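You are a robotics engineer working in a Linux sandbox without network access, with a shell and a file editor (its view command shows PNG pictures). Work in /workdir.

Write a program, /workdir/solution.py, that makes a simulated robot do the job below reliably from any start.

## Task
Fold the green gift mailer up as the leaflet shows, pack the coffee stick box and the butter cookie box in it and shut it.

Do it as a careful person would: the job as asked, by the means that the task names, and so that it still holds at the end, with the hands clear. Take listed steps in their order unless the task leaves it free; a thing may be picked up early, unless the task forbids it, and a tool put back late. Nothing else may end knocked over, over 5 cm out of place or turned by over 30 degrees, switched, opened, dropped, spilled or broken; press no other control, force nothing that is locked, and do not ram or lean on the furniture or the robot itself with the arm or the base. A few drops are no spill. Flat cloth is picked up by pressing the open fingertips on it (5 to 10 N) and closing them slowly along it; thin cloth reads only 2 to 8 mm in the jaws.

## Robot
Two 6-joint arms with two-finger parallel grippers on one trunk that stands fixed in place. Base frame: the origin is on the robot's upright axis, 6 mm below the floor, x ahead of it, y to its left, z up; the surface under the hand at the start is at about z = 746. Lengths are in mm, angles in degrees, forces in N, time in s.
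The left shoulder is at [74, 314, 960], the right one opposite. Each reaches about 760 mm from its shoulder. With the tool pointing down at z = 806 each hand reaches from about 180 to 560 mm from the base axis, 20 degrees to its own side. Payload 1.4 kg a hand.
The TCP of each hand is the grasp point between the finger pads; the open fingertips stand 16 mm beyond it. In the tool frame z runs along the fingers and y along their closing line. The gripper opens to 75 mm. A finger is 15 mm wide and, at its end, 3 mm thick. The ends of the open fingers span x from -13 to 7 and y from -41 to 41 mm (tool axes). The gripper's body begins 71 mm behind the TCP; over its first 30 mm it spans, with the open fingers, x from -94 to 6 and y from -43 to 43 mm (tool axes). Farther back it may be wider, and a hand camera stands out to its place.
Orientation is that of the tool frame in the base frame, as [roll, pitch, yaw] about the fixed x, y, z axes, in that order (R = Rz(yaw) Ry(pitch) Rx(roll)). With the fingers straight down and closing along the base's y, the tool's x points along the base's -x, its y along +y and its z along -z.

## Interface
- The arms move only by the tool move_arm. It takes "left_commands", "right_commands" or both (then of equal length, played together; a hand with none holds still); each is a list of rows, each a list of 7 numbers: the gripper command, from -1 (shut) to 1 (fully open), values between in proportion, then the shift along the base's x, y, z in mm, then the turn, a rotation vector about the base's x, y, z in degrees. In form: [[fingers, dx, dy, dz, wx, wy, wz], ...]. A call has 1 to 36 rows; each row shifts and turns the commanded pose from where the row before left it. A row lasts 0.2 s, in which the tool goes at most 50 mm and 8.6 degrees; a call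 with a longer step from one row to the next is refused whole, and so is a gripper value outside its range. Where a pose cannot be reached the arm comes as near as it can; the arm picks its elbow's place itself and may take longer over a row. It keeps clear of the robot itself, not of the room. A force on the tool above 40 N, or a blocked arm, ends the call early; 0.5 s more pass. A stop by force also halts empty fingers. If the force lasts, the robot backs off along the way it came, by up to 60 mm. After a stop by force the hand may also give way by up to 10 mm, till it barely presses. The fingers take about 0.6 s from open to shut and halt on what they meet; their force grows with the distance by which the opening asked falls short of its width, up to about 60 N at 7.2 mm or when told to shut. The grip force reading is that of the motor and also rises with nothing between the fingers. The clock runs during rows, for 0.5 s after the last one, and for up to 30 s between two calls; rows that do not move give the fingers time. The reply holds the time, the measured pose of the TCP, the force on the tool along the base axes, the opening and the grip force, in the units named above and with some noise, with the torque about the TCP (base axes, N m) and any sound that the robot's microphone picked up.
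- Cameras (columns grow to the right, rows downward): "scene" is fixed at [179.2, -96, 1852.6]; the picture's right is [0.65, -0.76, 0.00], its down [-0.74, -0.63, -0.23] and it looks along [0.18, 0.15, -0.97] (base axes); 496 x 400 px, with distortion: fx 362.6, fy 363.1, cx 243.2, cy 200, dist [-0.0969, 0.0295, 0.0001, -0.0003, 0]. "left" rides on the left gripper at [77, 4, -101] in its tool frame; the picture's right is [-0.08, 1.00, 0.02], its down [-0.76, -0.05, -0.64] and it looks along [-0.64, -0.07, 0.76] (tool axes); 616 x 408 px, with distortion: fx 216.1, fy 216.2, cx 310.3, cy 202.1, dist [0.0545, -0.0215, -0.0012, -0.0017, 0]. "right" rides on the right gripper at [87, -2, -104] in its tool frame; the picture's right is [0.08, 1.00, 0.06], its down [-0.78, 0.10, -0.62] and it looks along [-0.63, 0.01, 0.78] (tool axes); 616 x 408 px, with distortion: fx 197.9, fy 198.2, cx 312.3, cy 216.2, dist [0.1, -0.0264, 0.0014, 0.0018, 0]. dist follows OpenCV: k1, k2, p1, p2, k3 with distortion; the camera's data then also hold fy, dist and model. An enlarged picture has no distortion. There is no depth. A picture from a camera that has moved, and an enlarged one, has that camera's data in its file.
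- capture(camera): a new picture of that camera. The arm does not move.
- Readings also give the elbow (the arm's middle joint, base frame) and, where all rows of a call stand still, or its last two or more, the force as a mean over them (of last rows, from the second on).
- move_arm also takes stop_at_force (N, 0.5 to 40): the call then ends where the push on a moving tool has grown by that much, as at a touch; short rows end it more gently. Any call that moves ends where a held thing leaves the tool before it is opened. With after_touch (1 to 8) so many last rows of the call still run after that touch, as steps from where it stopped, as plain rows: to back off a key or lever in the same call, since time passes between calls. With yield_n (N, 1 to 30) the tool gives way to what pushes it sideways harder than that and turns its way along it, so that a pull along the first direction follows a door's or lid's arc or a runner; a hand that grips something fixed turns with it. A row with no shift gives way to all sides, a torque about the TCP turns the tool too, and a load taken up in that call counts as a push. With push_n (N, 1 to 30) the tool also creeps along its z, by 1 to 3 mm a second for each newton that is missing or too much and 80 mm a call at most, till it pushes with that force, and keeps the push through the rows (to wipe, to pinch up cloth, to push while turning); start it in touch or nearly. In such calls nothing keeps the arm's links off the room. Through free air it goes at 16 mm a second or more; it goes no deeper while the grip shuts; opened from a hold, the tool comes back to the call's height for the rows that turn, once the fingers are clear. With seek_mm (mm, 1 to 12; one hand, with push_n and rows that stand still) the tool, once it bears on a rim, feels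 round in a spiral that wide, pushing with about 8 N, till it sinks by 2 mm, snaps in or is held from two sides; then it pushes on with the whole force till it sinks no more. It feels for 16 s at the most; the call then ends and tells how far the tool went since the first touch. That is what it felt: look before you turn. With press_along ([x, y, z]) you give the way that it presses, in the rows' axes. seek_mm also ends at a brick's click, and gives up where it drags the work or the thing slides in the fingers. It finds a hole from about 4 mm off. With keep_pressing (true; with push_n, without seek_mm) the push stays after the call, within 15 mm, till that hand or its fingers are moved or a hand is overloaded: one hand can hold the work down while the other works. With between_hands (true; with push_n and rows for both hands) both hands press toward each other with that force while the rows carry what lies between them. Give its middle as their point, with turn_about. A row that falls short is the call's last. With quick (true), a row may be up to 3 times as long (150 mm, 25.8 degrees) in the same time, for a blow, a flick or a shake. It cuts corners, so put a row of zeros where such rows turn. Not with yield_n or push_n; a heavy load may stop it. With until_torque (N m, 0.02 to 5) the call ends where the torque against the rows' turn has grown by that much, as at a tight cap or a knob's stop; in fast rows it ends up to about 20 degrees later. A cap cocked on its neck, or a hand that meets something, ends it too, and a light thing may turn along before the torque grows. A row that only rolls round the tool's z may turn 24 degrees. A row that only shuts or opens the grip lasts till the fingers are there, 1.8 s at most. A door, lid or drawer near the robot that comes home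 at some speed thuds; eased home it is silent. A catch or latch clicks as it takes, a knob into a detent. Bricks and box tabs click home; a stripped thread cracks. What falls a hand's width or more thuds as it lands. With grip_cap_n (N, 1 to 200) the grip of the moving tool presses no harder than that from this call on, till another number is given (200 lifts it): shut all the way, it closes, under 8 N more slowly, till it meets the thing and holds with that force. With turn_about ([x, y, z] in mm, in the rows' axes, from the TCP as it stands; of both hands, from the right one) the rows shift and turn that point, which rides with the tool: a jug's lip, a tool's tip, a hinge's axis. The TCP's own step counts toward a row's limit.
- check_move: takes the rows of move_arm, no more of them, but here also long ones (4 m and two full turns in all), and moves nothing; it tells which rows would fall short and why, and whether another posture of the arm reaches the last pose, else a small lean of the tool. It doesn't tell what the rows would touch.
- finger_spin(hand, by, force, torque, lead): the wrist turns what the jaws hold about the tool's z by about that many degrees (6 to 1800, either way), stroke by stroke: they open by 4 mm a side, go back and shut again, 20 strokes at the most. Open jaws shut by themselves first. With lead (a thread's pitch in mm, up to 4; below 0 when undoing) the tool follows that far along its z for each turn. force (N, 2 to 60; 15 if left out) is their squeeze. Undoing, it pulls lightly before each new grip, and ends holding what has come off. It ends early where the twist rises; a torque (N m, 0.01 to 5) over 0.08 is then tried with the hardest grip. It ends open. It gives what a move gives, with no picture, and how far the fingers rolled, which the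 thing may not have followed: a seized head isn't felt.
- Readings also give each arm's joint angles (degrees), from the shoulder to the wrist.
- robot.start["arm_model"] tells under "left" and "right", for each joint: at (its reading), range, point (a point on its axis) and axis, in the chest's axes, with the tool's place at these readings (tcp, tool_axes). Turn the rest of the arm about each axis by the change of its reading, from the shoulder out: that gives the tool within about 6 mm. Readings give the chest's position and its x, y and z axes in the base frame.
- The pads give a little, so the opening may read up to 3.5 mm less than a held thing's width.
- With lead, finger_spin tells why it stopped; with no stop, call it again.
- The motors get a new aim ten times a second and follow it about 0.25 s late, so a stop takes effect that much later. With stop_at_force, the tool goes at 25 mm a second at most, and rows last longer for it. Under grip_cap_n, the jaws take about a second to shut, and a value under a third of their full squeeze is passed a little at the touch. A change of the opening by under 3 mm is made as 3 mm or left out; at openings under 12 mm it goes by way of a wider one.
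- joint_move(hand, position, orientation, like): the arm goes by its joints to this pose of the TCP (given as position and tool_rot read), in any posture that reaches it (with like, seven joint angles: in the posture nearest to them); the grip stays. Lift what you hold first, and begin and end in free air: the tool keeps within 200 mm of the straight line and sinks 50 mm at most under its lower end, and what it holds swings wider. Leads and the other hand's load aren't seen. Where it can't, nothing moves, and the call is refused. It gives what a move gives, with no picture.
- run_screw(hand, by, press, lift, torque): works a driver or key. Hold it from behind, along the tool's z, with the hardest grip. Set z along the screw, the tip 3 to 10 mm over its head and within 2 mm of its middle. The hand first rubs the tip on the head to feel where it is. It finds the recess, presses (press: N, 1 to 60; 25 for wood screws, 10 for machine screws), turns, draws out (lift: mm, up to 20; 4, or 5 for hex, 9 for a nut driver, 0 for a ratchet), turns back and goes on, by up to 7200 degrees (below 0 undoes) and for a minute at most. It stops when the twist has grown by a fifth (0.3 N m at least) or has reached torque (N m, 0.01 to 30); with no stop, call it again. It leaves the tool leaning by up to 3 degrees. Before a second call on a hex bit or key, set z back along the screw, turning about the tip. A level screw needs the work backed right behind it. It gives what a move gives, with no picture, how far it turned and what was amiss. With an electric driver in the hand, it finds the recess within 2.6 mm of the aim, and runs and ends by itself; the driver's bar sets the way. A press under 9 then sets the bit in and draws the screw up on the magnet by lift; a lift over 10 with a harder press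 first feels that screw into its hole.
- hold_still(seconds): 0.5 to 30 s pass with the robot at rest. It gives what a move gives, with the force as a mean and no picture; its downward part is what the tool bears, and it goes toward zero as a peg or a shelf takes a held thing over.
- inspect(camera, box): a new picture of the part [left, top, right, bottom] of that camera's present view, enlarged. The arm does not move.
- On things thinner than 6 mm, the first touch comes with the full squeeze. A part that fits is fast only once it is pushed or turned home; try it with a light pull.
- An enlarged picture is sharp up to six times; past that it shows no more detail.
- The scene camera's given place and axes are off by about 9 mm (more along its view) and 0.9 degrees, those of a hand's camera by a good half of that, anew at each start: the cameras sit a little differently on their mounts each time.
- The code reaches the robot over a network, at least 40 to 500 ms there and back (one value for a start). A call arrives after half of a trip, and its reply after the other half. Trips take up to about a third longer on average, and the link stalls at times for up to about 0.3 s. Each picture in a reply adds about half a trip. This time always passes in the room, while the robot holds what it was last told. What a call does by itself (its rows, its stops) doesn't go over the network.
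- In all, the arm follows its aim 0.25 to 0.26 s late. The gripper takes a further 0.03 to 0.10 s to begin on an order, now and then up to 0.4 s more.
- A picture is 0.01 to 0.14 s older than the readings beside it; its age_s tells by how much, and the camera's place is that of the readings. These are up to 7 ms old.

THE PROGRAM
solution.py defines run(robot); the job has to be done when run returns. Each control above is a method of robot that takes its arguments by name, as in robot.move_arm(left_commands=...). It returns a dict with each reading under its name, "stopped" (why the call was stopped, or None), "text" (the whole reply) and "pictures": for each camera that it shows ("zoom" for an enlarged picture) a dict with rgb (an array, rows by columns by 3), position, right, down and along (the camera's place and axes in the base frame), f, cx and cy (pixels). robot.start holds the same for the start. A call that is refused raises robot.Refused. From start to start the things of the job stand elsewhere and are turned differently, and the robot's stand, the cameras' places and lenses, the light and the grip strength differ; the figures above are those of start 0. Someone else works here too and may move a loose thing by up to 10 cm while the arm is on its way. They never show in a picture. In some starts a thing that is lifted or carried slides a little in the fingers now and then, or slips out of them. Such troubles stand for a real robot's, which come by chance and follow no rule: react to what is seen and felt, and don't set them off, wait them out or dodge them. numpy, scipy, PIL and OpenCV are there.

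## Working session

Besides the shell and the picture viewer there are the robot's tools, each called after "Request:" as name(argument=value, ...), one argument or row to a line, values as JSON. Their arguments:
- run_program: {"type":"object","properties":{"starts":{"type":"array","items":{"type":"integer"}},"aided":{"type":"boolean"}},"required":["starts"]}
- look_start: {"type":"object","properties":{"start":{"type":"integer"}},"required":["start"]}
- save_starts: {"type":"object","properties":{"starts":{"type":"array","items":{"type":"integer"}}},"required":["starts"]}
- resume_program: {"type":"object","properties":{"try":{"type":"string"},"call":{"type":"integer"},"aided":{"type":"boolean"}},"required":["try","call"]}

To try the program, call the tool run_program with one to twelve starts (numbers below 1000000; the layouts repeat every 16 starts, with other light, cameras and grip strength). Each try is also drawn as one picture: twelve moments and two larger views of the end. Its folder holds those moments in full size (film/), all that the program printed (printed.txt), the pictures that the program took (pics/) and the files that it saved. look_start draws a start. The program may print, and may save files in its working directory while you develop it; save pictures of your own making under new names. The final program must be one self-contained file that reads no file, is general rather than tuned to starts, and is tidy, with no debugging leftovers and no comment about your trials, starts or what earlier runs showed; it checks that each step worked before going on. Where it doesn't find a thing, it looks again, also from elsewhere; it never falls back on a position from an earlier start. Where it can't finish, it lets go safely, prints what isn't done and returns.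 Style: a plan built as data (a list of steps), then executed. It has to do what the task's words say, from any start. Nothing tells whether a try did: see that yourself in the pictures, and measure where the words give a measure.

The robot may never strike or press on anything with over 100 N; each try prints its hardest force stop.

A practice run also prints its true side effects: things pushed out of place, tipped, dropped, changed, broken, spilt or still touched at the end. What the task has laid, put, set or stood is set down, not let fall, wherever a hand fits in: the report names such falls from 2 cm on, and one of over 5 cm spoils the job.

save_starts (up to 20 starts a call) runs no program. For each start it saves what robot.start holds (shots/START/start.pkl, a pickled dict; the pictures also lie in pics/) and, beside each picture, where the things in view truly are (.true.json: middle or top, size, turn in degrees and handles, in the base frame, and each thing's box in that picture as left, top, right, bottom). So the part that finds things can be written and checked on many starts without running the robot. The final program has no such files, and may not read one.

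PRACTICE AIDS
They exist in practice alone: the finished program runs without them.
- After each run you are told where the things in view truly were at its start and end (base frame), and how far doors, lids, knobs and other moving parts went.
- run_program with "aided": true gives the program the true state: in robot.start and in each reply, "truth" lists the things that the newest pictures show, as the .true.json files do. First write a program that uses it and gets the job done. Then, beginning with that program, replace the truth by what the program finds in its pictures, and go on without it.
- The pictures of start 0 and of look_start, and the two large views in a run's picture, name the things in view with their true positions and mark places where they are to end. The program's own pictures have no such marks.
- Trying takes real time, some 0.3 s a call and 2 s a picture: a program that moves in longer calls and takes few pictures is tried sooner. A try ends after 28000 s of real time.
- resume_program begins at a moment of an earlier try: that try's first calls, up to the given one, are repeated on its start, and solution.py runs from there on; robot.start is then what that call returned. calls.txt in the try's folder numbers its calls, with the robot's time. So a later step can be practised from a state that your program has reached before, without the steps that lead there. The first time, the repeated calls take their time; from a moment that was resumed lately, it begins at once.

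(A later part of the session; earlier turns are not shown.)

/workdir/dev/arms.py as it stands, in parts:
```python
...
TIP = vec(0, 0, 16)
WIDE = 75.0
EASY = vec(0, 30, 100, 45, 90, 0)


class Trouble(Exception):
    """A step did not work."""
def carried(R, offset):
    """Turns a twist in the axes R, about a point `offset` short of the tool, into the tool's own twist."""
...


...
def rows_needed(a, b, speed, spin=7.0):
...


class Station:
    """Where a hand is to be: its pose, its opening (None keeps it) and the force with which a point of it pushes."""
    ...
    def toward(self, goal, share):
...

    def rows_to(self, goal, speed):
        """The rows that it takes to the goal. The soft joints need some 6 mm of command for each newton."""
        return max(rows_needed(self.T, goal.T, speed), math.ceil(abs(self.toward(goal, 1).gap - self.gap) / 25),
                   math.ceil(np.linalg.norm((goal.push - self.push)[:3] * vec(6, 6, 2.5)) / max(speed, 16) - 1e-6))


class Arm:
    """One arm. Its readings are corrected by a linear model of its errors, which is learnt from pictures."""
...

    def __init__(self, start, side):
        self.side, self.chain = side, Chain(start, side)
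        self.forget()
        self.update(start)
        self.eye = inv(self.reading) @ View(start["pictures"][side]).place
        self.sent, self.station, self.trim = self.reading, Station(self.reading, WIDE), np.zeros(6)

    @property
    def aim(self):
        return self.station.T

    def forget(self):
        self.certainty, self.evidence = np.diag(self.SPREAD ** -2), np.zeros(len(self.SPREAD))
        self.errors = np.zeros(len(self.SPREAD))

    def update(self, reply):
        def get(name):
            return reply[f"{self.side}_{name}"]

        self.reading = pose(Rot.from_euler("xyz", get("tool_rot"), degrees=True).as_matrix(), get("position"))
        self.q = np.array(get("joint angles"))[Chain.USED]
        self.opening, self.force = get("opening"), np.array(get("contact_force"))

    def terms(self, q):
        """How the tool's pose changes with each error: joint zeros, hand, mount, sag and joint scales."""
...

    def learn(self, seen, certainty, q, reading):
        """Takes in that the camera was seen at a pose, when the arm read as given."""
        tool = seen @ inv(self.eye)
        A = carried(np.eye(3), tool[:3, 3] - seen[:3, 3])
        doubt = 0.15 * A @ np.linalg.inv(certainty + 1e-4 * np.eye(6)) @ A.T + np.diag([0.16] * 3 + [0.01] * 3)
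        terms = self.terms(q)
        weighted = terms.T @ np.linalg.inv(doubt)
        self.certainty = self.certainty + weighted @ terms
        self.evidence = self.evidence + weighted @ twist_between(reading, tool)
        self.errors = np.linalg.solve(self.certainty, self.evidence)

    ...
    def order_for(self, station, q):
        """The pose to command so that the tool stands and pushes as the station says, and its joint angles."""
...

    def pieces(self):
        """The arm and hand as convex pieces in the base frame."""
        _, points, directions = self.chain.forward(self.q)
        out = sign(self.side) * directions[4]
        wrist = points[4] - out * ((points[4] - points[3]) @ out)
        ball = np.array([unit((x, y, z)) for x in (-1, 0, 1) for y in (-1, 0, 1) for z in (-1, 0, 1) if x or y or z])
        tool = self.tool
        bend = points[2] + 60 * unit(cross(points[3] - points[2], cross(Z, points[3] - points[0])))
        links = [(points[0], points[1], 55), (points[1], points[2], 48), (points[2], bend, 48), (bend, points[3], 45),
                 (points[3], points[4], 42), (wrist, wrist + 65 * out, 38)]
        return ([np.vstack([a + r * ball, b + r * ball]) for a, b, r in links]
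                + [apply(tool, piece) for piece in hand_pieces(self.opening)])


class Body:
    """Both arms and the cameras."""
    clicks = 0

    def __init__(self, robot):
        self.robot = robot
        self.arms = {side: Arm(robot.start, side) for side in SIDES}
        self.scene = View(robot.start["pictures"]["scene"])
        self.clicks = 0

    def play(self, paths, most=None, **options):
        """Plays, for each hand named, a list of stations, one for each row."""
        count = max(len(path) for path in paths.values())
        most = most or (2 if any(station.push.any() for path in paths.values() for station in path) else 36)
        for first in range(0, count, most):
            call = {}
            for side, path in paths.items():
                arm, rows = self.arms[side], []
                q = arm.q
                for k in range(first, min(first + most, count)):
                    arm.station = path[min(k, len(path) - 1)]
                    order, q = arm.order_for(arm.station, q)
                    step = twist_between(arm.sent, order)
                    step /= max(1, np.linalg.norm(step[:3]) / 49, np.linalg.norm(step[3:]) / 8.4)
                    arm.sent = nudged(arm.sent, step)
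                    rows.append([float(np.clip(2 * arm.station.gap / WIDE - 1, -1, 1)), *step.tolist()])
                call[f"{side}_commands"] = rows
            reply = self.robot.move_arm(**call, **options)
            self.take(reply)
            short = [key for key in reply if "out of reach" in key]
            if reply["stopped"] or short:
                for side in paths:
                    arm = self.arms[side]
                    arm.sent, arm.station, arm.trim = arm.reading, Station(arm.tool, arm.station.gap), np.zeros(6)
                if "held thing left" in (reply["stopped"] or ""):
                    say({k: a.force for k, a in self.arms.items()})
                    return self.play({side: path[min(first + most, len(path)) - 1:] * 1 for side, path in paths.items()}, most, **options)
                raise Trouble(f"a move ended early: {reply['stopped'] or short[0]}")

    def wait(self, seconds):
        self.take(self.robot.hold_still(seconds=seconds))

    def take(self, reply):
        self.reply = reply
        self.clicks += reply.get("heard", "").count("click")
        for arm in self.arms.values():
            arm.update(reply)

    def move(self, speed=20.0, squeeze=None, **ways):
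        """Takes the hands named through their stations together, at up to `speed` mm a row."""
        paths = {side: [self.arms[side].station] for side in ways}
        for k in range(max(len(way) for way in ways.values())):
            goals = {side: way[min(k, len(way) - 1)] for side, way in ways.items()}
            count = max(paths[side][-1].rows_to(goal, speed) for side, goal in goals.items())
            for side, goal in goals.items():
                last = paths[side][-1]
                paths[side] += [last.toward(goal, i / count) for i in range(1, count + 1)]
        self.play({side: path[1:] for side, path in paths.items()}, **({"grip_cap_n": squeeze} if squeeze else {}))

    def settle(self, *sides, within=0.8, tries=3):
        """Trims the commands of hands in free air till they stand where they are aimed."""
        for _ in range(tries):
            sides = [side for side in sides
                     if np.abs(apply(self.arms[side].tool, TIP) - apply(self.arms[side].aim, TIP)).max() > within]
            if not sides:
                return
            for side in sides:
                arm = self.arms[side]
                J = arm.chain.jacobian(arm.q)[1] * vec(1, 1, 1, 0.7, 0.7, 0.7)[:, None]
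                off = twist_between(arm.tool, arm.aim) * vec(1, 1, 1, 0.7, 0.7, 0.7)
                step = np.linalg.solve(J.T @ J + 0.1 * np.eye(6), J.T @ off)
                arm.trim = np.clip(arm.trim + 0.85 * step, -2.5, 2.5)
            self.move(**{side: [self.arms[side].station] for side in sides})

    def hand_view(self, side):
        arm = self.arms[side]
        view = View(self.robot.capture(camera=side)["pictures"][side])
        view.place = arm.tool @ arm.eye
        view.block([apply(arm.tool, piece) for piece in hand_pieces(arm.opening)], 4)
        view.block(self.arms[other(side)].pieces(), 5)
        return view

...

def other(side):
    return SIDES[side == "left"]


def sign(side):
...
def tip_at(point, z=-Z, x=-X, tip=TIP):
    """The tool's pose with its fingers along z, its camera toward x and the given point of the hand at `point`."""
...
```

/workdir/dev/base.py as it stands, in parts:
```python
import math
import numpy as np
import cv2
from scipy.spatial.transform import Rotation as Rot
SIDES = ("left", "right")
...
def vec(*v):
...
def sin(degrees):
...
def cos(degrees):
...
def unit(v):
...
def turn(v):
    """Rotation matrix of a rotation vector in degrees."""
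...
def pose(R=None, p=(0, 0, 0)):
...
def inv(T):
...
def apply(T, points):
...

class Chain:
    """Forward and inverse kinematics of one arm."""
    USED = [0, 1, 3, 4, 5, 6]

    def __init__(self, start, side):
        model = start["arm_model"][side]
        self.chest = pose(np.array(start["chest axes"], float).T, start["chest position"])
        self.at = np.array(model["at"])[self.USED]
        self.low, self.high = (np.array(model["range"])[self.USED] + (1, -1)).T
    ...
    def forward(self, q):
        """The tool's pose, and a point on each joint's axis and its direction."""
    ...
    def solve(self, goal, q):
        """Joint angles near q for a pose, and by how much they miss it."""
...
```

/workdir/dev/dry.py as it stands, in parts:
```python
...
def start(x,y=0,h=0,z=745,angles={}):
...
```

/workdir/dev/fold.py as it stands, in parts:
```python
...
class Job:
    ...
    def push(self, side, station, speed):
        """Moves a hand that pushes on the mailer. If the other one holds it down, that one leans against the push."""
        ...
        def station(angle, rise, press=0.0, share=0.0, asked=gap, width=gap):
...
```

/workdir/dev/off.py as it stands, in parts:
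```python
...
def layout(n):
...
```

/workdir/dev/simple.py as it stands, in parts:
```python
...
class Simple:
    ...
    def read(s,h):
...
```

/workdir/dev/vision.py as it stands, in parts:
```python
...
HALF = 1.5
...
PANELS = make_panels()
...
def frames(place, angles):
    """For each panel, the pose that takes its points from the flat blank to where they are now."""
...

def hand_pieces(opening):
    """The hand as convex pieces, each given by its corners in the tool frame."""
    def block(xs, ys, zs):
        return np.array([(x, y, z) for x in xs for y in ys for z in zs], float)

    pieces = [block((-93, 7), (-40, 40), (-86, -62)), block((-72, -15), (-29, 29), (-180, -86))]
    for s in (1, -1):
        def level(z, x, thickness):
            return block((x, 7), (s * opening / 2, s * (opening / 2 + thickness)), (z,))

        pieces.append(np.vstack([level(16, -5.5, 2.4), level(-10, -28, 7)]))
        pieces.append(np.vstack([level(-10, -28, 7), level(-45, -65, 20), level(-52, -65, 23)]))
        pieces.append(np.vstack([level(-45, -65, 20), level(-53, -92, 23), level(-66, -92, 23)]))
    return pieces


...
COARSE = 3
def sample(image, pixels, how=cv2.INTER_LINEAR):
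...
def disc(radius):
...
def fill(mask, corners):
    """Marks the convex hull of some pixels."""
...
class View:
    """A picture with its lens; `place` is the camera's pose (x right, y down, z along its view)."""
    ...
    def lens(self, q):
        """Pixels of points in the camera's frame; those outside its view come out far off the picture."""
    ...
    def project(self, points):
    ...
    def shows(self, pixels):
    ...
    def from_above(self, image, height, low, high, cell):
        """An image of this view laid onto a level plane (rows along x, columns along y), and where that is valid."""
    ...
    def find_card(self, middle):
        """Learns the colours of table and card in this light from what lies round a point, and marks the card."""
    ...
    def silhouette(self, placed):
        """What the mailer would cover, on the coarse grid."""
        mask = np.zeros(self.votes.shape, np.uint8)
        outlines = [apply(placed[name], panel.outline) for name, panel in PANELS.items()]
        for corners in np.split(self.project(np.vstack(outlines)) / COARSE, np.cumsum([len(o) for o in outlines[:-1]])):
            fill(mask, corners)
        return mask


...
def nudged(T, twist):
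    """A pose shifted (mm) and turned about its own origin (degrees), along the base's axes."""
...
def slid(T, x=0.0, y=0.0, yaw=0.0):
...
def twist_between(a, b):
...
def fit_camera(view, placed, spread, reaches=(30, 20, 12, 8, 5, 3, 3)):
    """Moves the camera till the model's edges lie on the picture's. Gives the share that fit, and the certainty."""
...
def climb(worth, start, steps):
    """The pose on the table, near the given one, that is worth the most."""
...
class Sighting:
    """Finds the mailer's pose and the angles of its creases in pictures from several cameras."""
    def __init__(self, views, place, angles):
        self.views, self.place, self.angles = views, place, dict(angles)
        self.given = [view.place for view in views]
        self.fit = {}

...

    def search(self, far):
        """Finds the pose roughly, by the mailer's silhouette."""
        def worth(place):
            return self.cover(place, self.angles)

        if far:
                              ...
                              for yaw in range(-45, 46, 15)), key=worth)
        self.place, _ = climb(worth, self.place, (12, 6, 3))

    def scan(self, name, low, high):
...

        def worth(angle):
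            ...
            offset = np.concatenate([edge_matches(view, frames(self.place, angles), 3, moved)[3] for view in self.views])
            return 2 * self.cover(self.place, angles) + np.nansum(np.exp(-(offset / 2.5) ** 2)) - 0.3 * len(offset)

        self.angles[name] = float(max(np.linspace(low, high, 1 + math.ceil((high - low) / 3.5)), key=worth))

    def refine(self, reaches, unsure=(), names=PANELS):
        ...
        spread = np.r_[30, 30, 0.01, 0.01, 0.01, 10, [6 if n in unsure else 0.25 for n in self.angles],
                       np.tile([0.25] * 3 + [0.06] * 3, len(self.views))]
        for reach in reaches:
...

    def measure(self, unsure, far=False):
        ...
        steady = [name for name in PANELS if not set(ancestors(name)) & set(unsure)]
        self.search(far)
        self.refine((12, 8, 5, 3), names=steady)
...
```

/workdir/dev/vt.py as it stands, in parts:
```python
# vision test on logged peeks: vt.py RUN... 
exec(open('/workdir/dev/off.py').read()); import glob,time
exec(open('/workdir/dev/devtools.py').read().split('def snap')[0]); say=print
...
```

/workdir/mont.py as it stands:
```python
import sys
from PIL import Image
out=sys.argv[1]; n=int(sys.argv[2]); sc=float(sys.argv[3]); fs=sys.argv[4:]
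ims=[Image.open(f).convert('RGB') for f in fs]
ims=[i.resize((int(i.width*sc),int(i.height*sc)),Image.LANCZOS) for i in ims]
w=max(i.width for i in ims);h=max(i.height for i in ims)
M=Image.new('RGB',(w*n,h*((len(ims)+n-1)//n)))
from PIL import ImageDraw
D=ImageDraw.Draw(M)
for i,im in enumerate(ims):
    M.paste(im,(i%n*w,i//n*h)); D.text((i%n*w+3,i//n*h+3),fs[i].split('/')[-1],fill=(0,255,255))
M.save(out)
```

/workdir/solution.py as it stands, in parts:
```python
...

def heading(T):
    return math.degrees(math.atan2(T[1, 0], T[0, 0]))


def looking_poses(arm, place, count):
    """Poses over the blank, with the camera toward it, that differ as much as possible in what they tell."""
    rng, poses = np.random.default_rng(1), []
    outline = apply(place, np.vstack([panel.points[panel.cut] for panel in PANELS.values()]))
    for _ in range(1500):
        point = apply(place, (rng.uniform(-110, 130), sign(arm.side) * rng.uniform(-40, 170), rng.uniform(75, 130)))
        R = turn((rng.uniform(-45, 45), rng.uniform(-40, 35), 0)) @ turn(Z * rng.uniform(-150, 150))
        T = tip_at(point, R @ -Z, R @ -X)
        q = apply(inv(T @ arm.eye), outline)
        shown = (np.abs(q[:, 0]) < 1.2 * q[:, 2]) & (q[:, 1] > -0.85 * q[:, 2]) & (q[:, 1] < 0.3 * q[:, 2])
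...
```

```bash
cd /workdir && python3 mont.py pics/m.png 3 1 /tmp/v_042_139_*.png /tmp/v_045_51_*.png /tmp/v_044_99_*.png
```

```text
(no output)
```

View /workdir/pics/m.png

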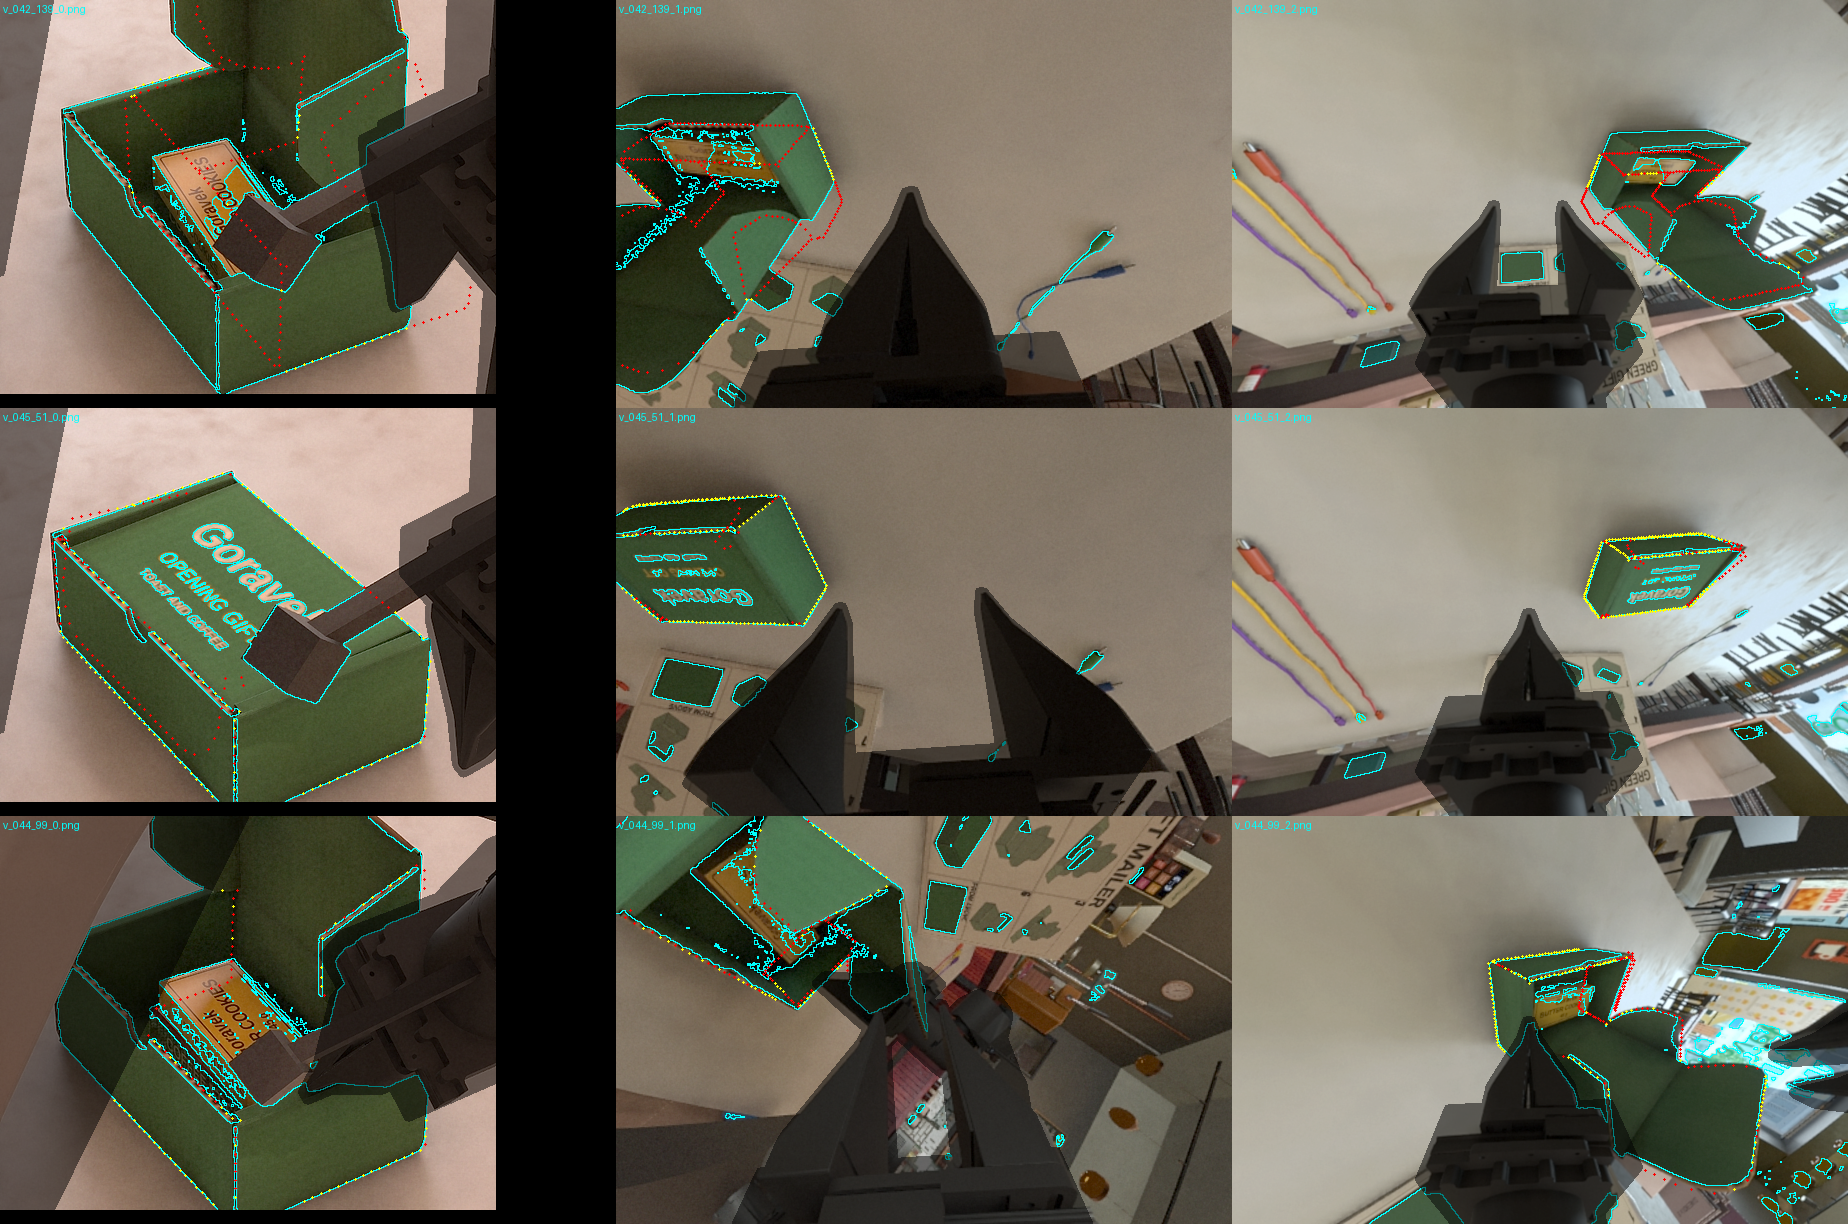

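```bash
cd /workdir && python3 - <<'E'
s=open('dev/vision.py').read()
s=s.replace('''    def search(self, far):
        """Finds the pose roughly, by the mailer's silhouette."""''','''    def search(self, unsure, far):
        """Finds the pose and the angles roughly, by the mailer's silhouette."""''')
s=s.replace('''        self.place, _ = climb(worth, self.place, (12, 6, 3))
''','''        for steps in ((12, 6), (6, 3)):
            for name, (low, high) in unsure.items():
                self.angles[name] = max(spaced(low, high, 6), key=lambda a: self.cover(self.place, {**self.angles, name: a}))
            self.place, _ = climb(worth, self.place, steps)
''')
s=s.replace('self.search(far)','self.search(unsure, far)')
s=s.replace('return 2 * self.cover(self.place, angles) + np.nansum(np.exp(-(offset / 2.5) ** 2)) - 0.3 * len(offset)','return 5 * self.cover(self.place, angles) + np.nansum(np.exp(-(offset / 2.5) ** 2)) - 0.35 * len(offset)')
s=s.replace('float(max(np.linspace(low, high, 1 + math.ceil((high - low) / 3.5)), key=worth))','max(spaced(low, high, 3), key=worth)')
s=s.replace('np.tile([0.25] * 3 + [0.06] * 3','np.tile([0.3] * 3 + [0.1] * 3')
s=s.replace('''        self.views, self.place, self.angles = views, place, dict(angles)
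''','''        self.views, self.place, self.angles = [copy.copy(view) for view in views], place, dict(angles)
''')
s=s.replace('''def hand_pieces(opening):
    """The hand as convex pieces, each given by its corners in the tool frame."""
    def block(xs, ys, zs):
        return np.array([(x, y, z) for x in xs for y in ys for z in zs], float)

''','''def corners_of(placed):
    return np.vstack([apply(placed[name], panel.outline) for name, panel in PANELS.items()])


def hand_pieces(opening):
    """The hand as convex pieces, each given by its corners in the tool frame."""
''')
s=s.replace('''        outlines = [apply(placed[name], panel.outline) for name, panel in PANELS.items()]
        for corners in np.split(self.project(np.vstack(outlines)) / COARSE, np.cumsum([len(o) for o in outlines[:-1]])):
''','''        ends = np.cumsum([len(panel.outline) for panel in PANELS.values()])
        for corners in np.split(self.project(corners_of(placed)) / COARSE, ends[:-1]):
''')
open('dev/vision.py','w').write(s)

s=open('dev/base.py').read()
s=s.replace('import math\n','import copy\nimport math\nfrom collections import namedtuple\n\n',1)
s=s.replace('''class Chain:''','''def heading(T):
    return math.degrees(math.atan2(T[1, 0], T[0, 0]))


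def spaced(low, high, step):
    return np.linspace(low, high, 1 + math.ceil(abs(high - low) / step)).tolist()


def block(xs, ys, zs):
    return np.array([(x, y, z) for x in xs for y in ys for z in zs], float)


class Chain:''')
open('dev/base.py','w').write(s)

s=open('dev/arms.py').read()
s=s.replace('''                + [apply(tool, piece) for piece in hand_pieces(self.opening)])''','''                + [apply(tool, piece) for piece in hand_pieces(self.opening) + CAMERA_PIECES])''')
s=s.replace('''EASY = vec(0, 30, 100, 45, 90, 0)
''','''EASY = vec(0, 30, 100, 45, 90, 0)
CAMERA_PIECES = [block((-15, 85), (-7, 7), (-126, -110)), block((66, 104), (-17, 17), (-124, -86))]
''')
a=s.index('class Body:'); b=s.index('    def wait(self')
s=s[:a]+'''class Body:
    """Both arms and the cameras."""

    def __init__(self, robot):
        self.robot = robot
        self.arms = {side: Arm(robot.start, side) for side in SIDES}
        self.cameras = {name: View(robot.start["pictures"][name]) for name in (*SIDES, "scene")}
        self.clicks = 0

    def play(self, paths, most=None, **options):
        """Plays, for each hand named, a list of stations, one for each row.

        A hand that pushes gets nowhere, so its rows go in calls too short to count as blocked."""
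        count = max(len(path) for path in paths.values())
        most = most or (2 if any(station.push.any() for path in paths.values() for station in path) else 36)
        first = 0
        while first < count:
            call = {}
            for side, path in paths.items():
                arm, rows = self.arms[side], []
                q = arm.q
                for k in range(first, min(first + most, count)):
                    arm.station = path[min(k, len(path) - 1)]
                    order, q = arm.order_for(arm.station, q)
                    step = twist_between(arm.sent, order)
                    step /= max(1, np.linalg.norm(step[:3]) / 49, np.linalg.norm(step[3:]) / 8.4)
                    arm.sent = nudged(arm.sent, step)
                    rows.append([float(np.clip(2 * arm.station.gap / WIDE - 1, -1, 1)), *step.tolist()])
                call[f"{side}_commands"] = rows
            reply = self.robot.move_arm(**call, **options)
            self.take(reply)
            why = reply["stopped"] or next((key for key in reply if "out of reach" in key), None)
            if not why:
                first += most
                continue
            for side in paths:
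                arm = self.arms[side]
                arm.sent, arm.station, arm.trim = arm.reading, Station(arm.tool, arm.station.gap), np.zeros(6)
            emptied = re.search(r"row (\\d+).*held thing left", why)
            if not emptied:
                raise Trouble(f"a move ended early: {why}")
            first += max(int(emptied[1]) - 1, 0)

'''+s[b:]
a=s.index('    def move(self, speed'); b=s.index('    def settle')
s=s[:a]+'''    def move(self, speed=20.0, squeeze=None, **ways):
        """Takes the hands named through their stations together, at up to `speed` mm a row."""
        paths = {side: [self.arms[side].station] for side in ways}
        for k in range(max(len(way) for way in ways.values())):
            goals = {side: way[min(k, len(way) - 1)] for side, way in ways.items()}
            count = max(paths[side][-1].rows_to(goal, speed) for side, goal in goals.items())
            for side, goal in goals.items():
                paths[side] += paths[side][-1].path_to(goal, count)
        self.play({side: path[1:] for side, path in paths.items()}, **({"grip_cap_n": squeeze} if squeeze else {}))

    def travel(self, level, **goals):
        """Takes free hands up till their fingertips are at a level, over to their stations and down."""
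        paths = {side: self.arms[side].route(goal, level) for side, goal in goals.items()}
        for side in goals:
            self.arms[side].trim = np.zeros(6)
        self.play(paths)

'''+s[b:]
a=s.index('    def hand_view'); b=s.index('def other(side)')
s=s[:a]+'''    def view(self, camera, points=None):
        """A new picture, enlarged to show just these points if any are given."""
        whole, own = self.cameras[camera], self.arms.get(camera)
        if own:
            whole.place = own.tool @ own.eye
        if points is None:
            view = View(self.robot.capture(camera=camera)["pictures"][camera])
        else:
            pixels = whole.project(points)
            low = np.clip(pixels.min(0) - 28, 0, whole.size - 56)
            box = [*low.tolist(), *np.clip(pixels.max(0) + 28, low + 56, whole.size).tolist()]
            view = View(self.robot.inspect(camera=camera, box=[round(v) for v in box])["pictures"]["zoom"])
        view.place = whole.place
        for arm in self.arms.values():
            view.block([apply(arm.tool, piece) for piece in hand_pieces(arm.opening)] if arm is own else arm.pieces(), 5)
        return view


'''+s[b:]
s=s.replace('''    def rows_to(self, goal, speed):''','''    def path_to(self, goal, count):
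        return [self.toward(goal, k / count) for k in range(1, count + 1)]

    def raised(self, level):
        return Station(pose(p=Z * max(0, level - apply(self.T, TIP)[2])) @ self.T, self.gap)

    def rows_to(self, goal, speed):''')
s=s.replace('''    def pieces(self):''','''    def route(self, goal, level):
        """Stations that go up to a level, swing over by turning the joints evenly, and go down to the goal."""
        goal = self.station.toward(goal, 1)
        if rows_needed(self.aim, goal.T, 25) == 1:
            return self.station.path_to(goal, self.station.rows_to(goal, 25))
        up, over = self.station.raised(level), goal.raised(level)
        first, (last, miss) = self.chain.solve(up.T, self.q)[0], self.chain.solve(over.T, EASY)
        if miss > 3:
            raise Trouble(f"the {self.side} hand cannot reach its place")
        count = up.rows_to(over, 45)
        while True:
            swing = [Station(self.chain.forward(first + (last - first) * k / count)[0], goal.gap).raised(level)
                     for k in range(1, count)] + [over]
            if count > 90 or all(rows_needed(a.T, b.T, 46, 7.8) == 1 for a, b in zip([up] + swing, swing)):
                break
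            count += 1 + count // 8
        return self.station.path_to(up, self.station.rows_to(up, 30)) + swing + over.path_to(goal, over.rows_to(goal, 25))

    def pieces(self):''')
open('dev/arms.py','w').write(s)
s=open('dev/base.py').read().replace('import math\n','import math\nimport re\n',1); open('dev/base.py','w').write(s)
E
cat > dev/calib.py <<'E'


# ---------------------------------------------------------------- finding the blank and calibrating on it

BEFORE = vec(420, 0, 744)
LOW, HIGH = vec(0, -780, 0), vec(960, 780, 0)


def best_cover(votes, outlines, cell, yaws):
    """Where on a map from above flat outlines cover the most votes, with none in a rim round them, and how well (1 at best)."""
    middle = (np.vstack(outlines).min(0) + np.vstack(outlines).max(0)) / 2
    radius = int(np.linalg.norm(np.vstack(outlines) - middle, axis=1).max() / cell) + 5
    votes, best = np.pad(votes.astype(np.float32), radius), (None, -np.inf)
    for yaw in yaws:
        T = pose(turn(Z * yaw)) @ pose(p=-middle)
        shape = np.zeros((2 * radius + 1,) * 2, np.uint8)
        for outline in outlines:
            fill(shape, apply(T, outline)[:, 1::-1] / cell + radius)
        template = (2.0 * shape - cv2.dilate(shape, disc(4))).astype(np.float32)
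        _, score, _, (column, row) = cv2.minMaxLoc(cv2.matchTemplate(votes, template / np.abs(template).sum(), cv2.TM_CCORR))
        if score > best[1]:
            best = (pose(p=LOW + cell * vec(row, column, 0)) @ T, score)
    return best


def spot_blank(view):
    """The flat blank's rough pose in one picture, and how well it fits."""
    card, valid = view.from_above(view.find_card(BEFORE).card, BEFORE[2], LOW, HIGH, 5)
    place, score = best_cover((2.0 * card - 1) * valid, [panel.outline for panel in PANELS.values()], 5, range(-180, 180, 4))
    return pose(p=BEFORE * Z) @ place, score


def fit_to_blank(view, place):
    """Corrects a view's place by the flat blank that it shows. Gives the share of edges that fit, and the certainty."""
    sighting = Sighting([view.find_card(place[:3, 3])], place, {})
    sighting.search({}, False)
    view.place = place @ inv(sighting.place) @ view.place
    return fit_camera(view, frames(place, {}), [15, 15, 15, 4, 4, 4])


def find_fingertip(view, tip, root):
    """The pixel of the dark finger's end near `tip`; `root` is a pixel farther up that finger."""
    length = np.linalg.norm(tip - root)
    ahead = (tip - root) / length
    across = vec(-ahead[1], ahead[0])
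    a, b = np.meshgrid(np.arange(-1.2 * length, 0.9 * length, 0.5), np.arange(-length, length, 0.5), indexing="ij")
    light = sample(view.smooth, tip + a[..., None] * ahead + b[..., None] * across)[..., 1]
    dark = light < (np.percentile(light, 3) + np.median(light)) / 2
    count, labels, stats, _ = cv2.connectedComponentsWithStats(dark.astype(np.uint8))
    if count < 2:
        return None
    finger = labels == 1 + stats[1:, cv2.CC_STAT_AREA].argmax()
    end = a[finger].max()
    if end > 0.8 * length or not finger[0].any():
        return None
    return tip + end * ahead + b[finger & (a > end - 0.1 * length)].mean() * across


def place_eye(body, side, whole):
    """The camera's place on the hand, from where it sees the open fingertips, if they stand before something plain."""
    arm = body.arms[side]
    tips = np.array([(5.6, s * (arm.opening / 2 + 1.1), 15.6) for s in (1, -1)])
    around = [(u, v) for u in (-16, 0, 16) for v in (-18, -10)] + [(-20, 5), (20, 5)]
    light = sample(whole.smooth, whole.lens(apply(inv(arm.eye), tips))[:, None] + around)[..., 1]
    if (light.min(1) < np.maximum(0.75 * light.max(1), 55)).any():
        return None
    view = body.view(side, apply(arm.tool, tips))
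    view.place = arm.eye
    found = [find_fingertip(view, a, b) for a, b in zip(view.project(tips), view.project(tips - 22 * Z))]
    if any(pixel is None for pixel in found):
        return None
    rays = view.rays(found) @ arm.eye[:3, :3].T
    flat = [np.eye(3) - np.outer(unit(ray), unit(ray)) for ray in rays]
    place = np.linalg.solve(sum(flat), sum(F @ tip for F, tip in zip(flat, tips)))
    if np.linalg.norm(flat[0] @ (tips[0] - place)) > 1.5 or np.linalg.norm(place - arm.eye[:3, 3]) > 18:
        return None
    return place


def parked(side):
    return Station(tip_at((250, sign(side) * 480, 930)))


def overlooking(side, forward):
    """High over the table, with the fingers turned forward by so many degrees."""
    return Station(tip_at((290 + forward, sign(side) * 190, 950), vec(sin(forward), 0, -cos(forward))), WIDE)


def looking_poses(arm, place, count):
    """Poses over the blank, with the camera toward it, that differ as much as possible in what they tell."""
    rng, poses = np.random.default_rng(1), []
    outline = apply(place, np.vstack([panel.points[panel.cut] for panel in PANELS.values()]))
    hand = np.vstack(hand_pieces(WIDE) + CAMERA_PIECES + [block((-75, 0), (-35, 35), (-260,))])
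    for _ in range(2500):
        point = apply(place, (rng.uniform(-110, 130), sign(arm.side) * rng.uniform(-40, 170), rng.uniform(60, 130)))
        R = turn((rng.uniform(-45, 45), rng.uniform(-40, 35), 0)) @ turn(Z * rng.uniform(-150, 150))
        T = tip_at(point, R @ -Z, R @ -X)
        q, parts = apply(inv(T @ arm.eye), outline), apply(T, hand)
        shown = (np.abs(q[:, 0]) < 1.2 * q[:, 2]) & (q[:, 1] > -0.85 * q[:, 2]) & (q[:, 1] < 0.3 * q[:, 2])
        if (shown.mean() > 0.55 and parts[:, 2].min() > place[2, 3] + 45 and parts[:, 0].min() > 200
                and apply(inv(place), parts)[:, 0].max() < 260):
            q, miss = arm.chain.solve(T, EASY)
            if miss < 0.5 and (q > arm.chain.low + 10).all() and (q < arm.chain.high - 10).all() and q[2] > 45:
                poses.append((T, q, arm.terms(q) * vec(2, 2, 2, 8, 8, 8)[:, None]))
        if len(poses) == 70:
            break
    chosen, certainty = [], np.diag(arm.SPREAD ** -2)
    for _ in range(min(count, len(poses))):
        T, q, A = poses.pop(int(np.argmax([np.linalg.slogdet(certainty + A.T @ A)[1] for _, _, A in poses])))
        chosen.append((T, q))
        certainty = certainty + A.T @ A
    route, q = [], arm.q
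    while chosen:
        T, q = chosen.pop(int(np.argmin([np.linalg.norm(to - q) for _, to in chosen])))
        route.append(T)
    return route


def calibrate(body, side, place, count):
    """Learns one arm's errors from its camera's pictures of the flat blank. Tells whether most of them agree."""
    arm = body.arms[side]
    arm.sights = []
    for T in looking_poses(arm, place, count):
        body.travel(place[2, 3] + 85, **{side: Station(T, WIDE)})
        body.wait(0.5)
        view = body.view(side)
        before = view.place  # dev
        share, certainty = fit_to_blank(view, place)
        say(' cal', side, share, twist_between(before @ inv(arm.eye), view.place @ inv(arm.eye)))
        if share > 0.35:
            arm.sights.append((view.place, certainty, arm.q, arm.reading))
            arm.learn()
        if len(arm.eyes) < 3:
            arm.eyes += [eye for eye in [place_eye(body, side, view)] if eye is not None]
    if arm.eyes:
        say('eyes', *(np.array(arm.eyes) - arm.eye[:3, 3]))
        arm.eye[:3, 3] = np.median(arm.eyes, 0)
    while arm.sights:
        misfits = arm.learn()
        say('misfits', np.array(misfits))
        if max(misfits) < 9:
            break
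        arm.sights.pop(int(np.argmax(misfits)))
    body.travel(place[2, 3] + 85, **{side: parked(side)})
    return len(arm.sights) >= 0.6 * count


# ---------------------------------------------------------------- the table and the two boxes

class Carton:
    """A box to be packed. `tint` tells its colour, given the colour's share of the table's."""

    def __init__(self, name, size, tint):
        self.name, self.size, self.tint = name, vec(*size), tint
        self.place, self.packed = None, False

    def corners(self, place, margin=0.0):
        return apply(place, block((-1, 1), (-1, 1), (-1, 1)) * (self.size / 2 + vec(margin, margin, 0)))

    def votes(self, view):
        share = (view.smooth + 3) / (view.white + 3)
        mask = self.tint(share[..., 0], share[..., 1], share[..., 2]).astype(np.uint8)
        return (2.0 * cv2.morphologyEx(mask, cv2.MORPH_CLOSE, disc(3)) - 1) * (1 - view.blocked)

    def fit(self, views, place, steps=(6, 3, 1.5, 0.7)):
        """The pose near the given one that covers the most of its colour and leaves the least beside it; and how well."""
        votes = [self.votes(view) for view in views]

        def cover(place):
            inside, rim = [np.zeros(40)], [np.zeros(20)]
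            for view, vote in zip(views, votes):
                mask = np.zeros((2, *vote.shape), np.uint8)
                for layer, margin in zip(mask, (0, 8)):
                    fill(layer, view.project(self.corners(place, margin)))
                inside.append(vote[mask[0] > 0])
                rim.append(vote[mask[1] > mask[0]])
            return np.concatenate(inside), np.concatenate(rim)

        place, _ = climb(lambda tried: cover(tried)[0].sum(), place, steps)
        inside, rim = cover(place)
        return place, min(inside.sum() / (np.abs(inside).sum() + 40), -rim.sum() / (np.abs(rim).sum() + 20))

    def find(self, views, table):
        """Looks for the box all over a table of the given height."""
        maps = [view.from_above(self.votes(view), table + self.size[2] - 3, LOW, HIGH, 3) for view in views]
        votes = sum(vote * valid for vote, valid in maps) / np.maximum(sum(valid * 1 for _, valid in maps), 1)
        place, _ = best_cover(votes, [self.corners(np.eye(4))], 3, range(0, 180, 6))
        place, score = self.fit(views, pose(p=Z * (table + self.size[2] / 2)) @ place)
        say('box', self.name, place[:3, 3], heading(place), score)
        self.place = place if score > 0.45 else None
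        return self.place is not None


class Table:
    """A map of how far each spot of the table lies from its edge and from what else stands on it."""
    CELL = 3.0

    def __init__(self, views, place, cartons):
        self.shape = views[0].from_above(views[0].card, 0, LOW, HIGH, self.CELL)[1].shape
        blank = self.drawn([apply(place, panel.outline) for panel in PANELS.values()])
        ring = cv2.dilate(blank, disc(9)) > cv2.dilate(blank, disc(5))
        bare, rough = np.zeros(self.shape), np.zeros(self.shape)
        for view in views:
            colours, valid = view.from_above(view.smooth, place[2, 3] - HALF, LOW, HIGH, self.CELL)
            slope = np.hypot(*np.gradient(cv2.GaussianBlur(np.log(colours + 8), (0, 0), 1), axis=(0, 1))).mean(2)
            plain = cv2.morphologyEx((valid & (slope < 0.02)).astype(np.uint8), cv2.MORPH_OPEN, disc(3))
            count, labels = cv2.connectedComponents(plain, connectivity=4)
            beside = np.bincount(labels[ring], minlength=count) > 0.11 * ring.sum()
            bare += beside[labels] & (labels > 0)
            rough += valid & (slope >= 0.02)
        loose = blank | self.drawn([carton.corners(carton.place, 6) for carton in cartons])
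        free = ((bare > 0) & (2 * bare >= rough)).astype(np.uint8) | loose
        free |= cv2.morphologyEx(free, cv2.MORPH_CLOSE, disc(8)) & cv2.dilate(loose, disc(12))
        self.room = self.CELL * (cv2.distanceTransform(free, cv2.DIST_L2, 5) - cv2.distanceTransform(1 - free, cv2.DIST_L2, 5))

    def cells(self, points):
        return (points - LOW)[..., 1::-1] / self.CELL

    def drawn(self, outlines):
        mask = np.zeros(self.shape, np.uint8)
        for outline in outlines:
            fill(mask, self.cells(outline))
        return mask

    def lack(self, points, wanted, room=None):
        """By how much the worst of these points has less room round it than wanted."""
        return max(0.0, wanted - float(sample(self.room if room is None else room, self.cells(points)[None]).min()))

    def crowding(self, place):
        """How badly the flat blank would overhang the table's edge or meet other things."""
        far = np.vstack([PANELS[name].outline for name in ("tuck", "left wing", "right wing")] + [block((55,), (-225, 225), (0,))])
        return (self.lack(apply(place, far), 14) + self.lack(apply(place, PANELS["floor"].outline), 14)
                + 0.1 * self.lack(apply(place, block((-125,), (-30,), (0,))), 0))

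    def work_place(self, place):
        """The pose of the blank, with room round it, at which both arms work best."""
        def worth(tried):
            off = (vec(*tried[:2, 3], heading(tried)) - (392, 0, 0)) / (14, 22, 4)
            return -self.crowding(tried) - np.linalg.norm(off) ** 2 / 2

        return max((climb(worth, pose(p=(392, y, place[2, 3])), (16, 8, 4, 2)) for y in (0, 60, -60)), key=lambda best: best[1])[0]

    def way(self, place, goal):
        """Poses, some 15 mm apart, on the clearest of a few curves from one pose of the blank to another."""
        twist = twist_between(place, goal)
        shares = np.linspace(0, 1, 2 + int((np.linalg.norm(twist[:3]) + 2.3 * abs(twist[5])) / 15))
        ways = [[slid(nudged(place, twist * k), 4 * k * (1 - k) * x, 0, 4 * k * (1 - k) * yaw) for k in shares]
                for x in (0, -15, 15, -30) for yaw in (0, -8, 8)]
        return min(ways, key=lambda way: round(max(self.crowding(T) for T in way) / 6))
E
python3 - <<'E'
s=open('/workdir/dev/arms.py').read()
a=s.index('    def forget(self)'); b=s.index('    def update(self')
s=s[:a]+s[b:]
s=s.replace('''        self.forget()
''','''        self.errors, self.sights, self.eyes = np.zeros(len(self.SPREAD)), [], []
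''')
a=s.index('    def learn(self'); b=s.index('    @property\n    def tool')
s=s[:a]+'''    def learn(self):
        """Works the errors out from the sights: where the camera was, how surely, and what the arm read. Gives their misfits."""
        equations = []
        for seen, certainty, q, reading in self.sights:
            tool = seen @ inv(self.eye)
            A = carried(np.eye(3), tool[:3, 3] - seen[:3, 3])
            doubt = 0.15 * A @ np.linalg.inv(certainty + 1e-4 * np.eye(6)) @ A.T + np.diag([0.16] * 3 + [0.01] * 3)
            equations.append((self.terms(q), np.linalg.inv(doubt), twist_between(reading, tool)))
        self.errors = np.linalg.solve(np.diag(self.SPREAD ** -2) + sum(A.T @ W @ A for A, W, _ in equations),
                                      sum(A.T @ W @ off for A, W, off in equations))
        return [math.sqrt((off - A @ self.errors) @ W @ (off - A @ self.errors)) for A, W, off in equations]

'''+s[b:]
open('/workdir/dev/arms.py','w').write(s)
E
python3 dev/vt.py 032 042 044 045 | cut -c1-150
cat > /tmp/l4.py <<'E'
exec(open('/workdir/dev/off.py').read())
ims=[]
for m in map(int,sys.argv[1:]):
    st,_,_=layout(m); _,P0,T=layout(m%16)
    class R: start=st
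    b=Body(R); v=b.cameras['scene']
    for a in b.arms.values(): v.block(a.pieces(),5)
    P,sc=spot_blank(v); sh,_=fit_to_blank(v,P)
    cs=[Carton('coffee stick box',(125,46,19),lambda r,g,b:(g<0.66)&(r>1.12*g)&(b>0.5*g)),Carton('butter cookie box',(115,44,19),lambda r,g,b:(b<0.8*g)&(r>g)&(r>0.66))]
    def say(*a): pass
    out=[]
    for c in cs:
        if c.find([v],P[2,3]-1.5):
            t=T[c.name]; Q=P0@inv(P)@c.place; out.append((Q[:2,3]-t['centre'][:2],round((heading(Q)-t['yaw']+90)%180-90)))
        else: out.append(None)
    tb=Table([v],P,[c for c in cs if c.place is not None]); G=tb.work_place(P)
    print(m,round(sc,2),round(sh,2),twist_between(P0,P)[[0,1,5]],*out,G[:2,3],round(heading(G)),round(tb.crowding(G)),round(max(tb.crowding(w) for w in tb.way(P,G))))
    im,val=v.from_above(v.rgb,P[2,3]-1.5,LOW,HIGH,3); im=(255*(im/255)**0.7).astype('uint8').copy()
    im[cv2.morphologyEx((tb.room>0).astype('uint8'),cv2.MORPH_GRADIENT,np.ones((2,2)))>0]=(0,0,255)
    for pn in PANELS.values(): cv2.polylines(im,[np.round(tb.cells(apply(G,pn.outline))).astype(np.int32)],True,(255,0,0),1)
    im=np.ascontiguousarray(im[280:50:-1,460:60:-1,::-1]); cv2.putText(im,str(m),(5,20),0,0.7,(0,255,255),2); ims.append(im)
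cv2.imwrite('pics/m.png',np.vstack([np.hstack(ims[i:i+4]) for i in range(0,len(ims),4)]))
E
python3 /tmp/l4.py 0 3 4 7 11 14 15 21 23 27 28 29 30 35 39 46 | sed 's/array//g'
```

```text
032 26 pried r 0.95 [ 1.2  0.  -0.2] Lbe=9>9(15/16) Rbe=102>104(2/3) 0.2
032 51 fear sr 0.88 [ 1.4  0.2 -0. ] front=88>88(41/44) Lfe=-34>-33(5/8) Rfe=40>40(16/21) 0.5
032 75 fear sr 0.85 [1.  1.1 0.1] front=88>85(88/103) Lfe=-33>-32(23/27) Rfe=89>86(17/28) 0.5
032 106 fear sl 0.7 [ 1.1 -3.3  0.3] front=88>87(50/71) Lfe=34>34(11/18) Rfe=89>91(44/52) 0.6
032 130 fear sl 0.72 [1.8 0.  0.3] front=88>87(89/120) Lfe=89>93(15/23) Rfe=89>90(33/44) 0.5
032 151 pried ls 0.76 [3.2 2.3 0.1] Lbe=24>25(37/42) Rbe=101>91(3/3) 0.3
032 196 bear ls 0.8 [1.9 0.1 0.2] Lbe=13>13(35/46) Rbe=101>99(35/41) 0.4
042 56 packed sl 0.61 [3.1 0.7 0.2]  0.1
042 139 flaps slr 0.66 [1.5 1.8 0.2] lid=1>1(0/0) tuck=11>11(24/55) 0.3
044 33 wing sl 0.73 [2.4 0.3 0.1] Lwing=91>84(26/41) Rwing=-1>-0(16/18) 0.4
044 76 wing sr 0.82 [ 1.5  1.8 -0.6] Lwing=91>90(7/10) Rwing=91>91(63/68) 0.4
044 99 flaps slr 0.55 [ 1.4 -0.5  0.1] lid=2>1(0/0) tuck=42>45(19/37) 0.3
045 51 end slr 0.73 [ 1.7  1.6 -0.1] lid=91>81(99/133) 0.3
0 0.92 0.8 [-8.6  3.3  0. ] (([-2.4, -0.3]), -2) (([2.6, 0.7]), 2) [412.   0.] 1 2 12
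3 0.88 0.8 [24.8 -7.6 -3. ] None (([1.4, 2.4]), 2) [392.   0.] 0 0 23
4 0.86 0.83 [-13.4 -23.    0. ] (([-0.9, -1.8]), 0) None [344.  72.] 6 0 27
7 0.94 0.84 [ 5.4  0.3 -1. ] None (([0.3, 1.4]), 1) [448.  30.] 0 5 5
11 0.89 0.82 [ -7.  -13.2  -1. ] (([-2.1, -1.9]), 3) (([0.9, 2.9]), 2) [432.  14.] 3 5 5
14 0.88 0.81 [1.5 1.5 0. ] (([ 1.5, -0. ]), 2) (([ 0. , -1.5]), 0) [400.   8.] 1 0 7
15 0.74 0.79 [-6.6 10.2 -1. ] None (([-1.6,  1.3]), 0) [328. -10.] 2 1 24
21 0.92 0.89 [13.5 11.5 -1. ] (([ 0.1, -2.7]), -1) (([-5.1,  0.7]), -1) [376.  18.] -2 3 3
23 0.88 0.83 [  1.8 -20.1   3. ] (([-6.1, -2.9]), 1) (([1.5, 0.8]), 2) [454.  12.] 5 5 11
27 0.9 0.8 [ 28.  -23.2  -1. ] (([-2.6, -3.9]), 0) (([1.2, 0.9]), -2) [400.  36.] -2 0 18
28 0.88 0.77 [ 1.1 10.3  1. ] (([-0.8, -1.3]), -3) (([2. , 0.8]), 2) [394.   4.] 0 0 12
29 0.83 0.79 [-24.5  -0.5   1. ] (([0.8, 0.8]), 0) (([-0.2, -0.2]), 1) [392.   0.] 0 0 0
30 0.87 0.81 [-3.5  6.5  0. ] (([ 0.5, -0.5]), 0) (([-2.5,  1. ]), -1) [396.   0.] 1 0 8
35 0.89 0.69 [ 15.4 -18.2   1. ] (([-1.7,  1.5]), 0) None [386.  60.] 0 86 104
39 0.88 0.81 [ 0.4 20.3 -1. ] (([-4.4, -0.7]), 0) (([4.4, 4.8]), 0) [448.   4.] 1 5 5
46 0.91 0.78 [11.5  1.5  0. ] (([-131.5, -835.5]), -78) (([ 0.5, -1.5]), -2) [410. -14.] 2 0 9
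```

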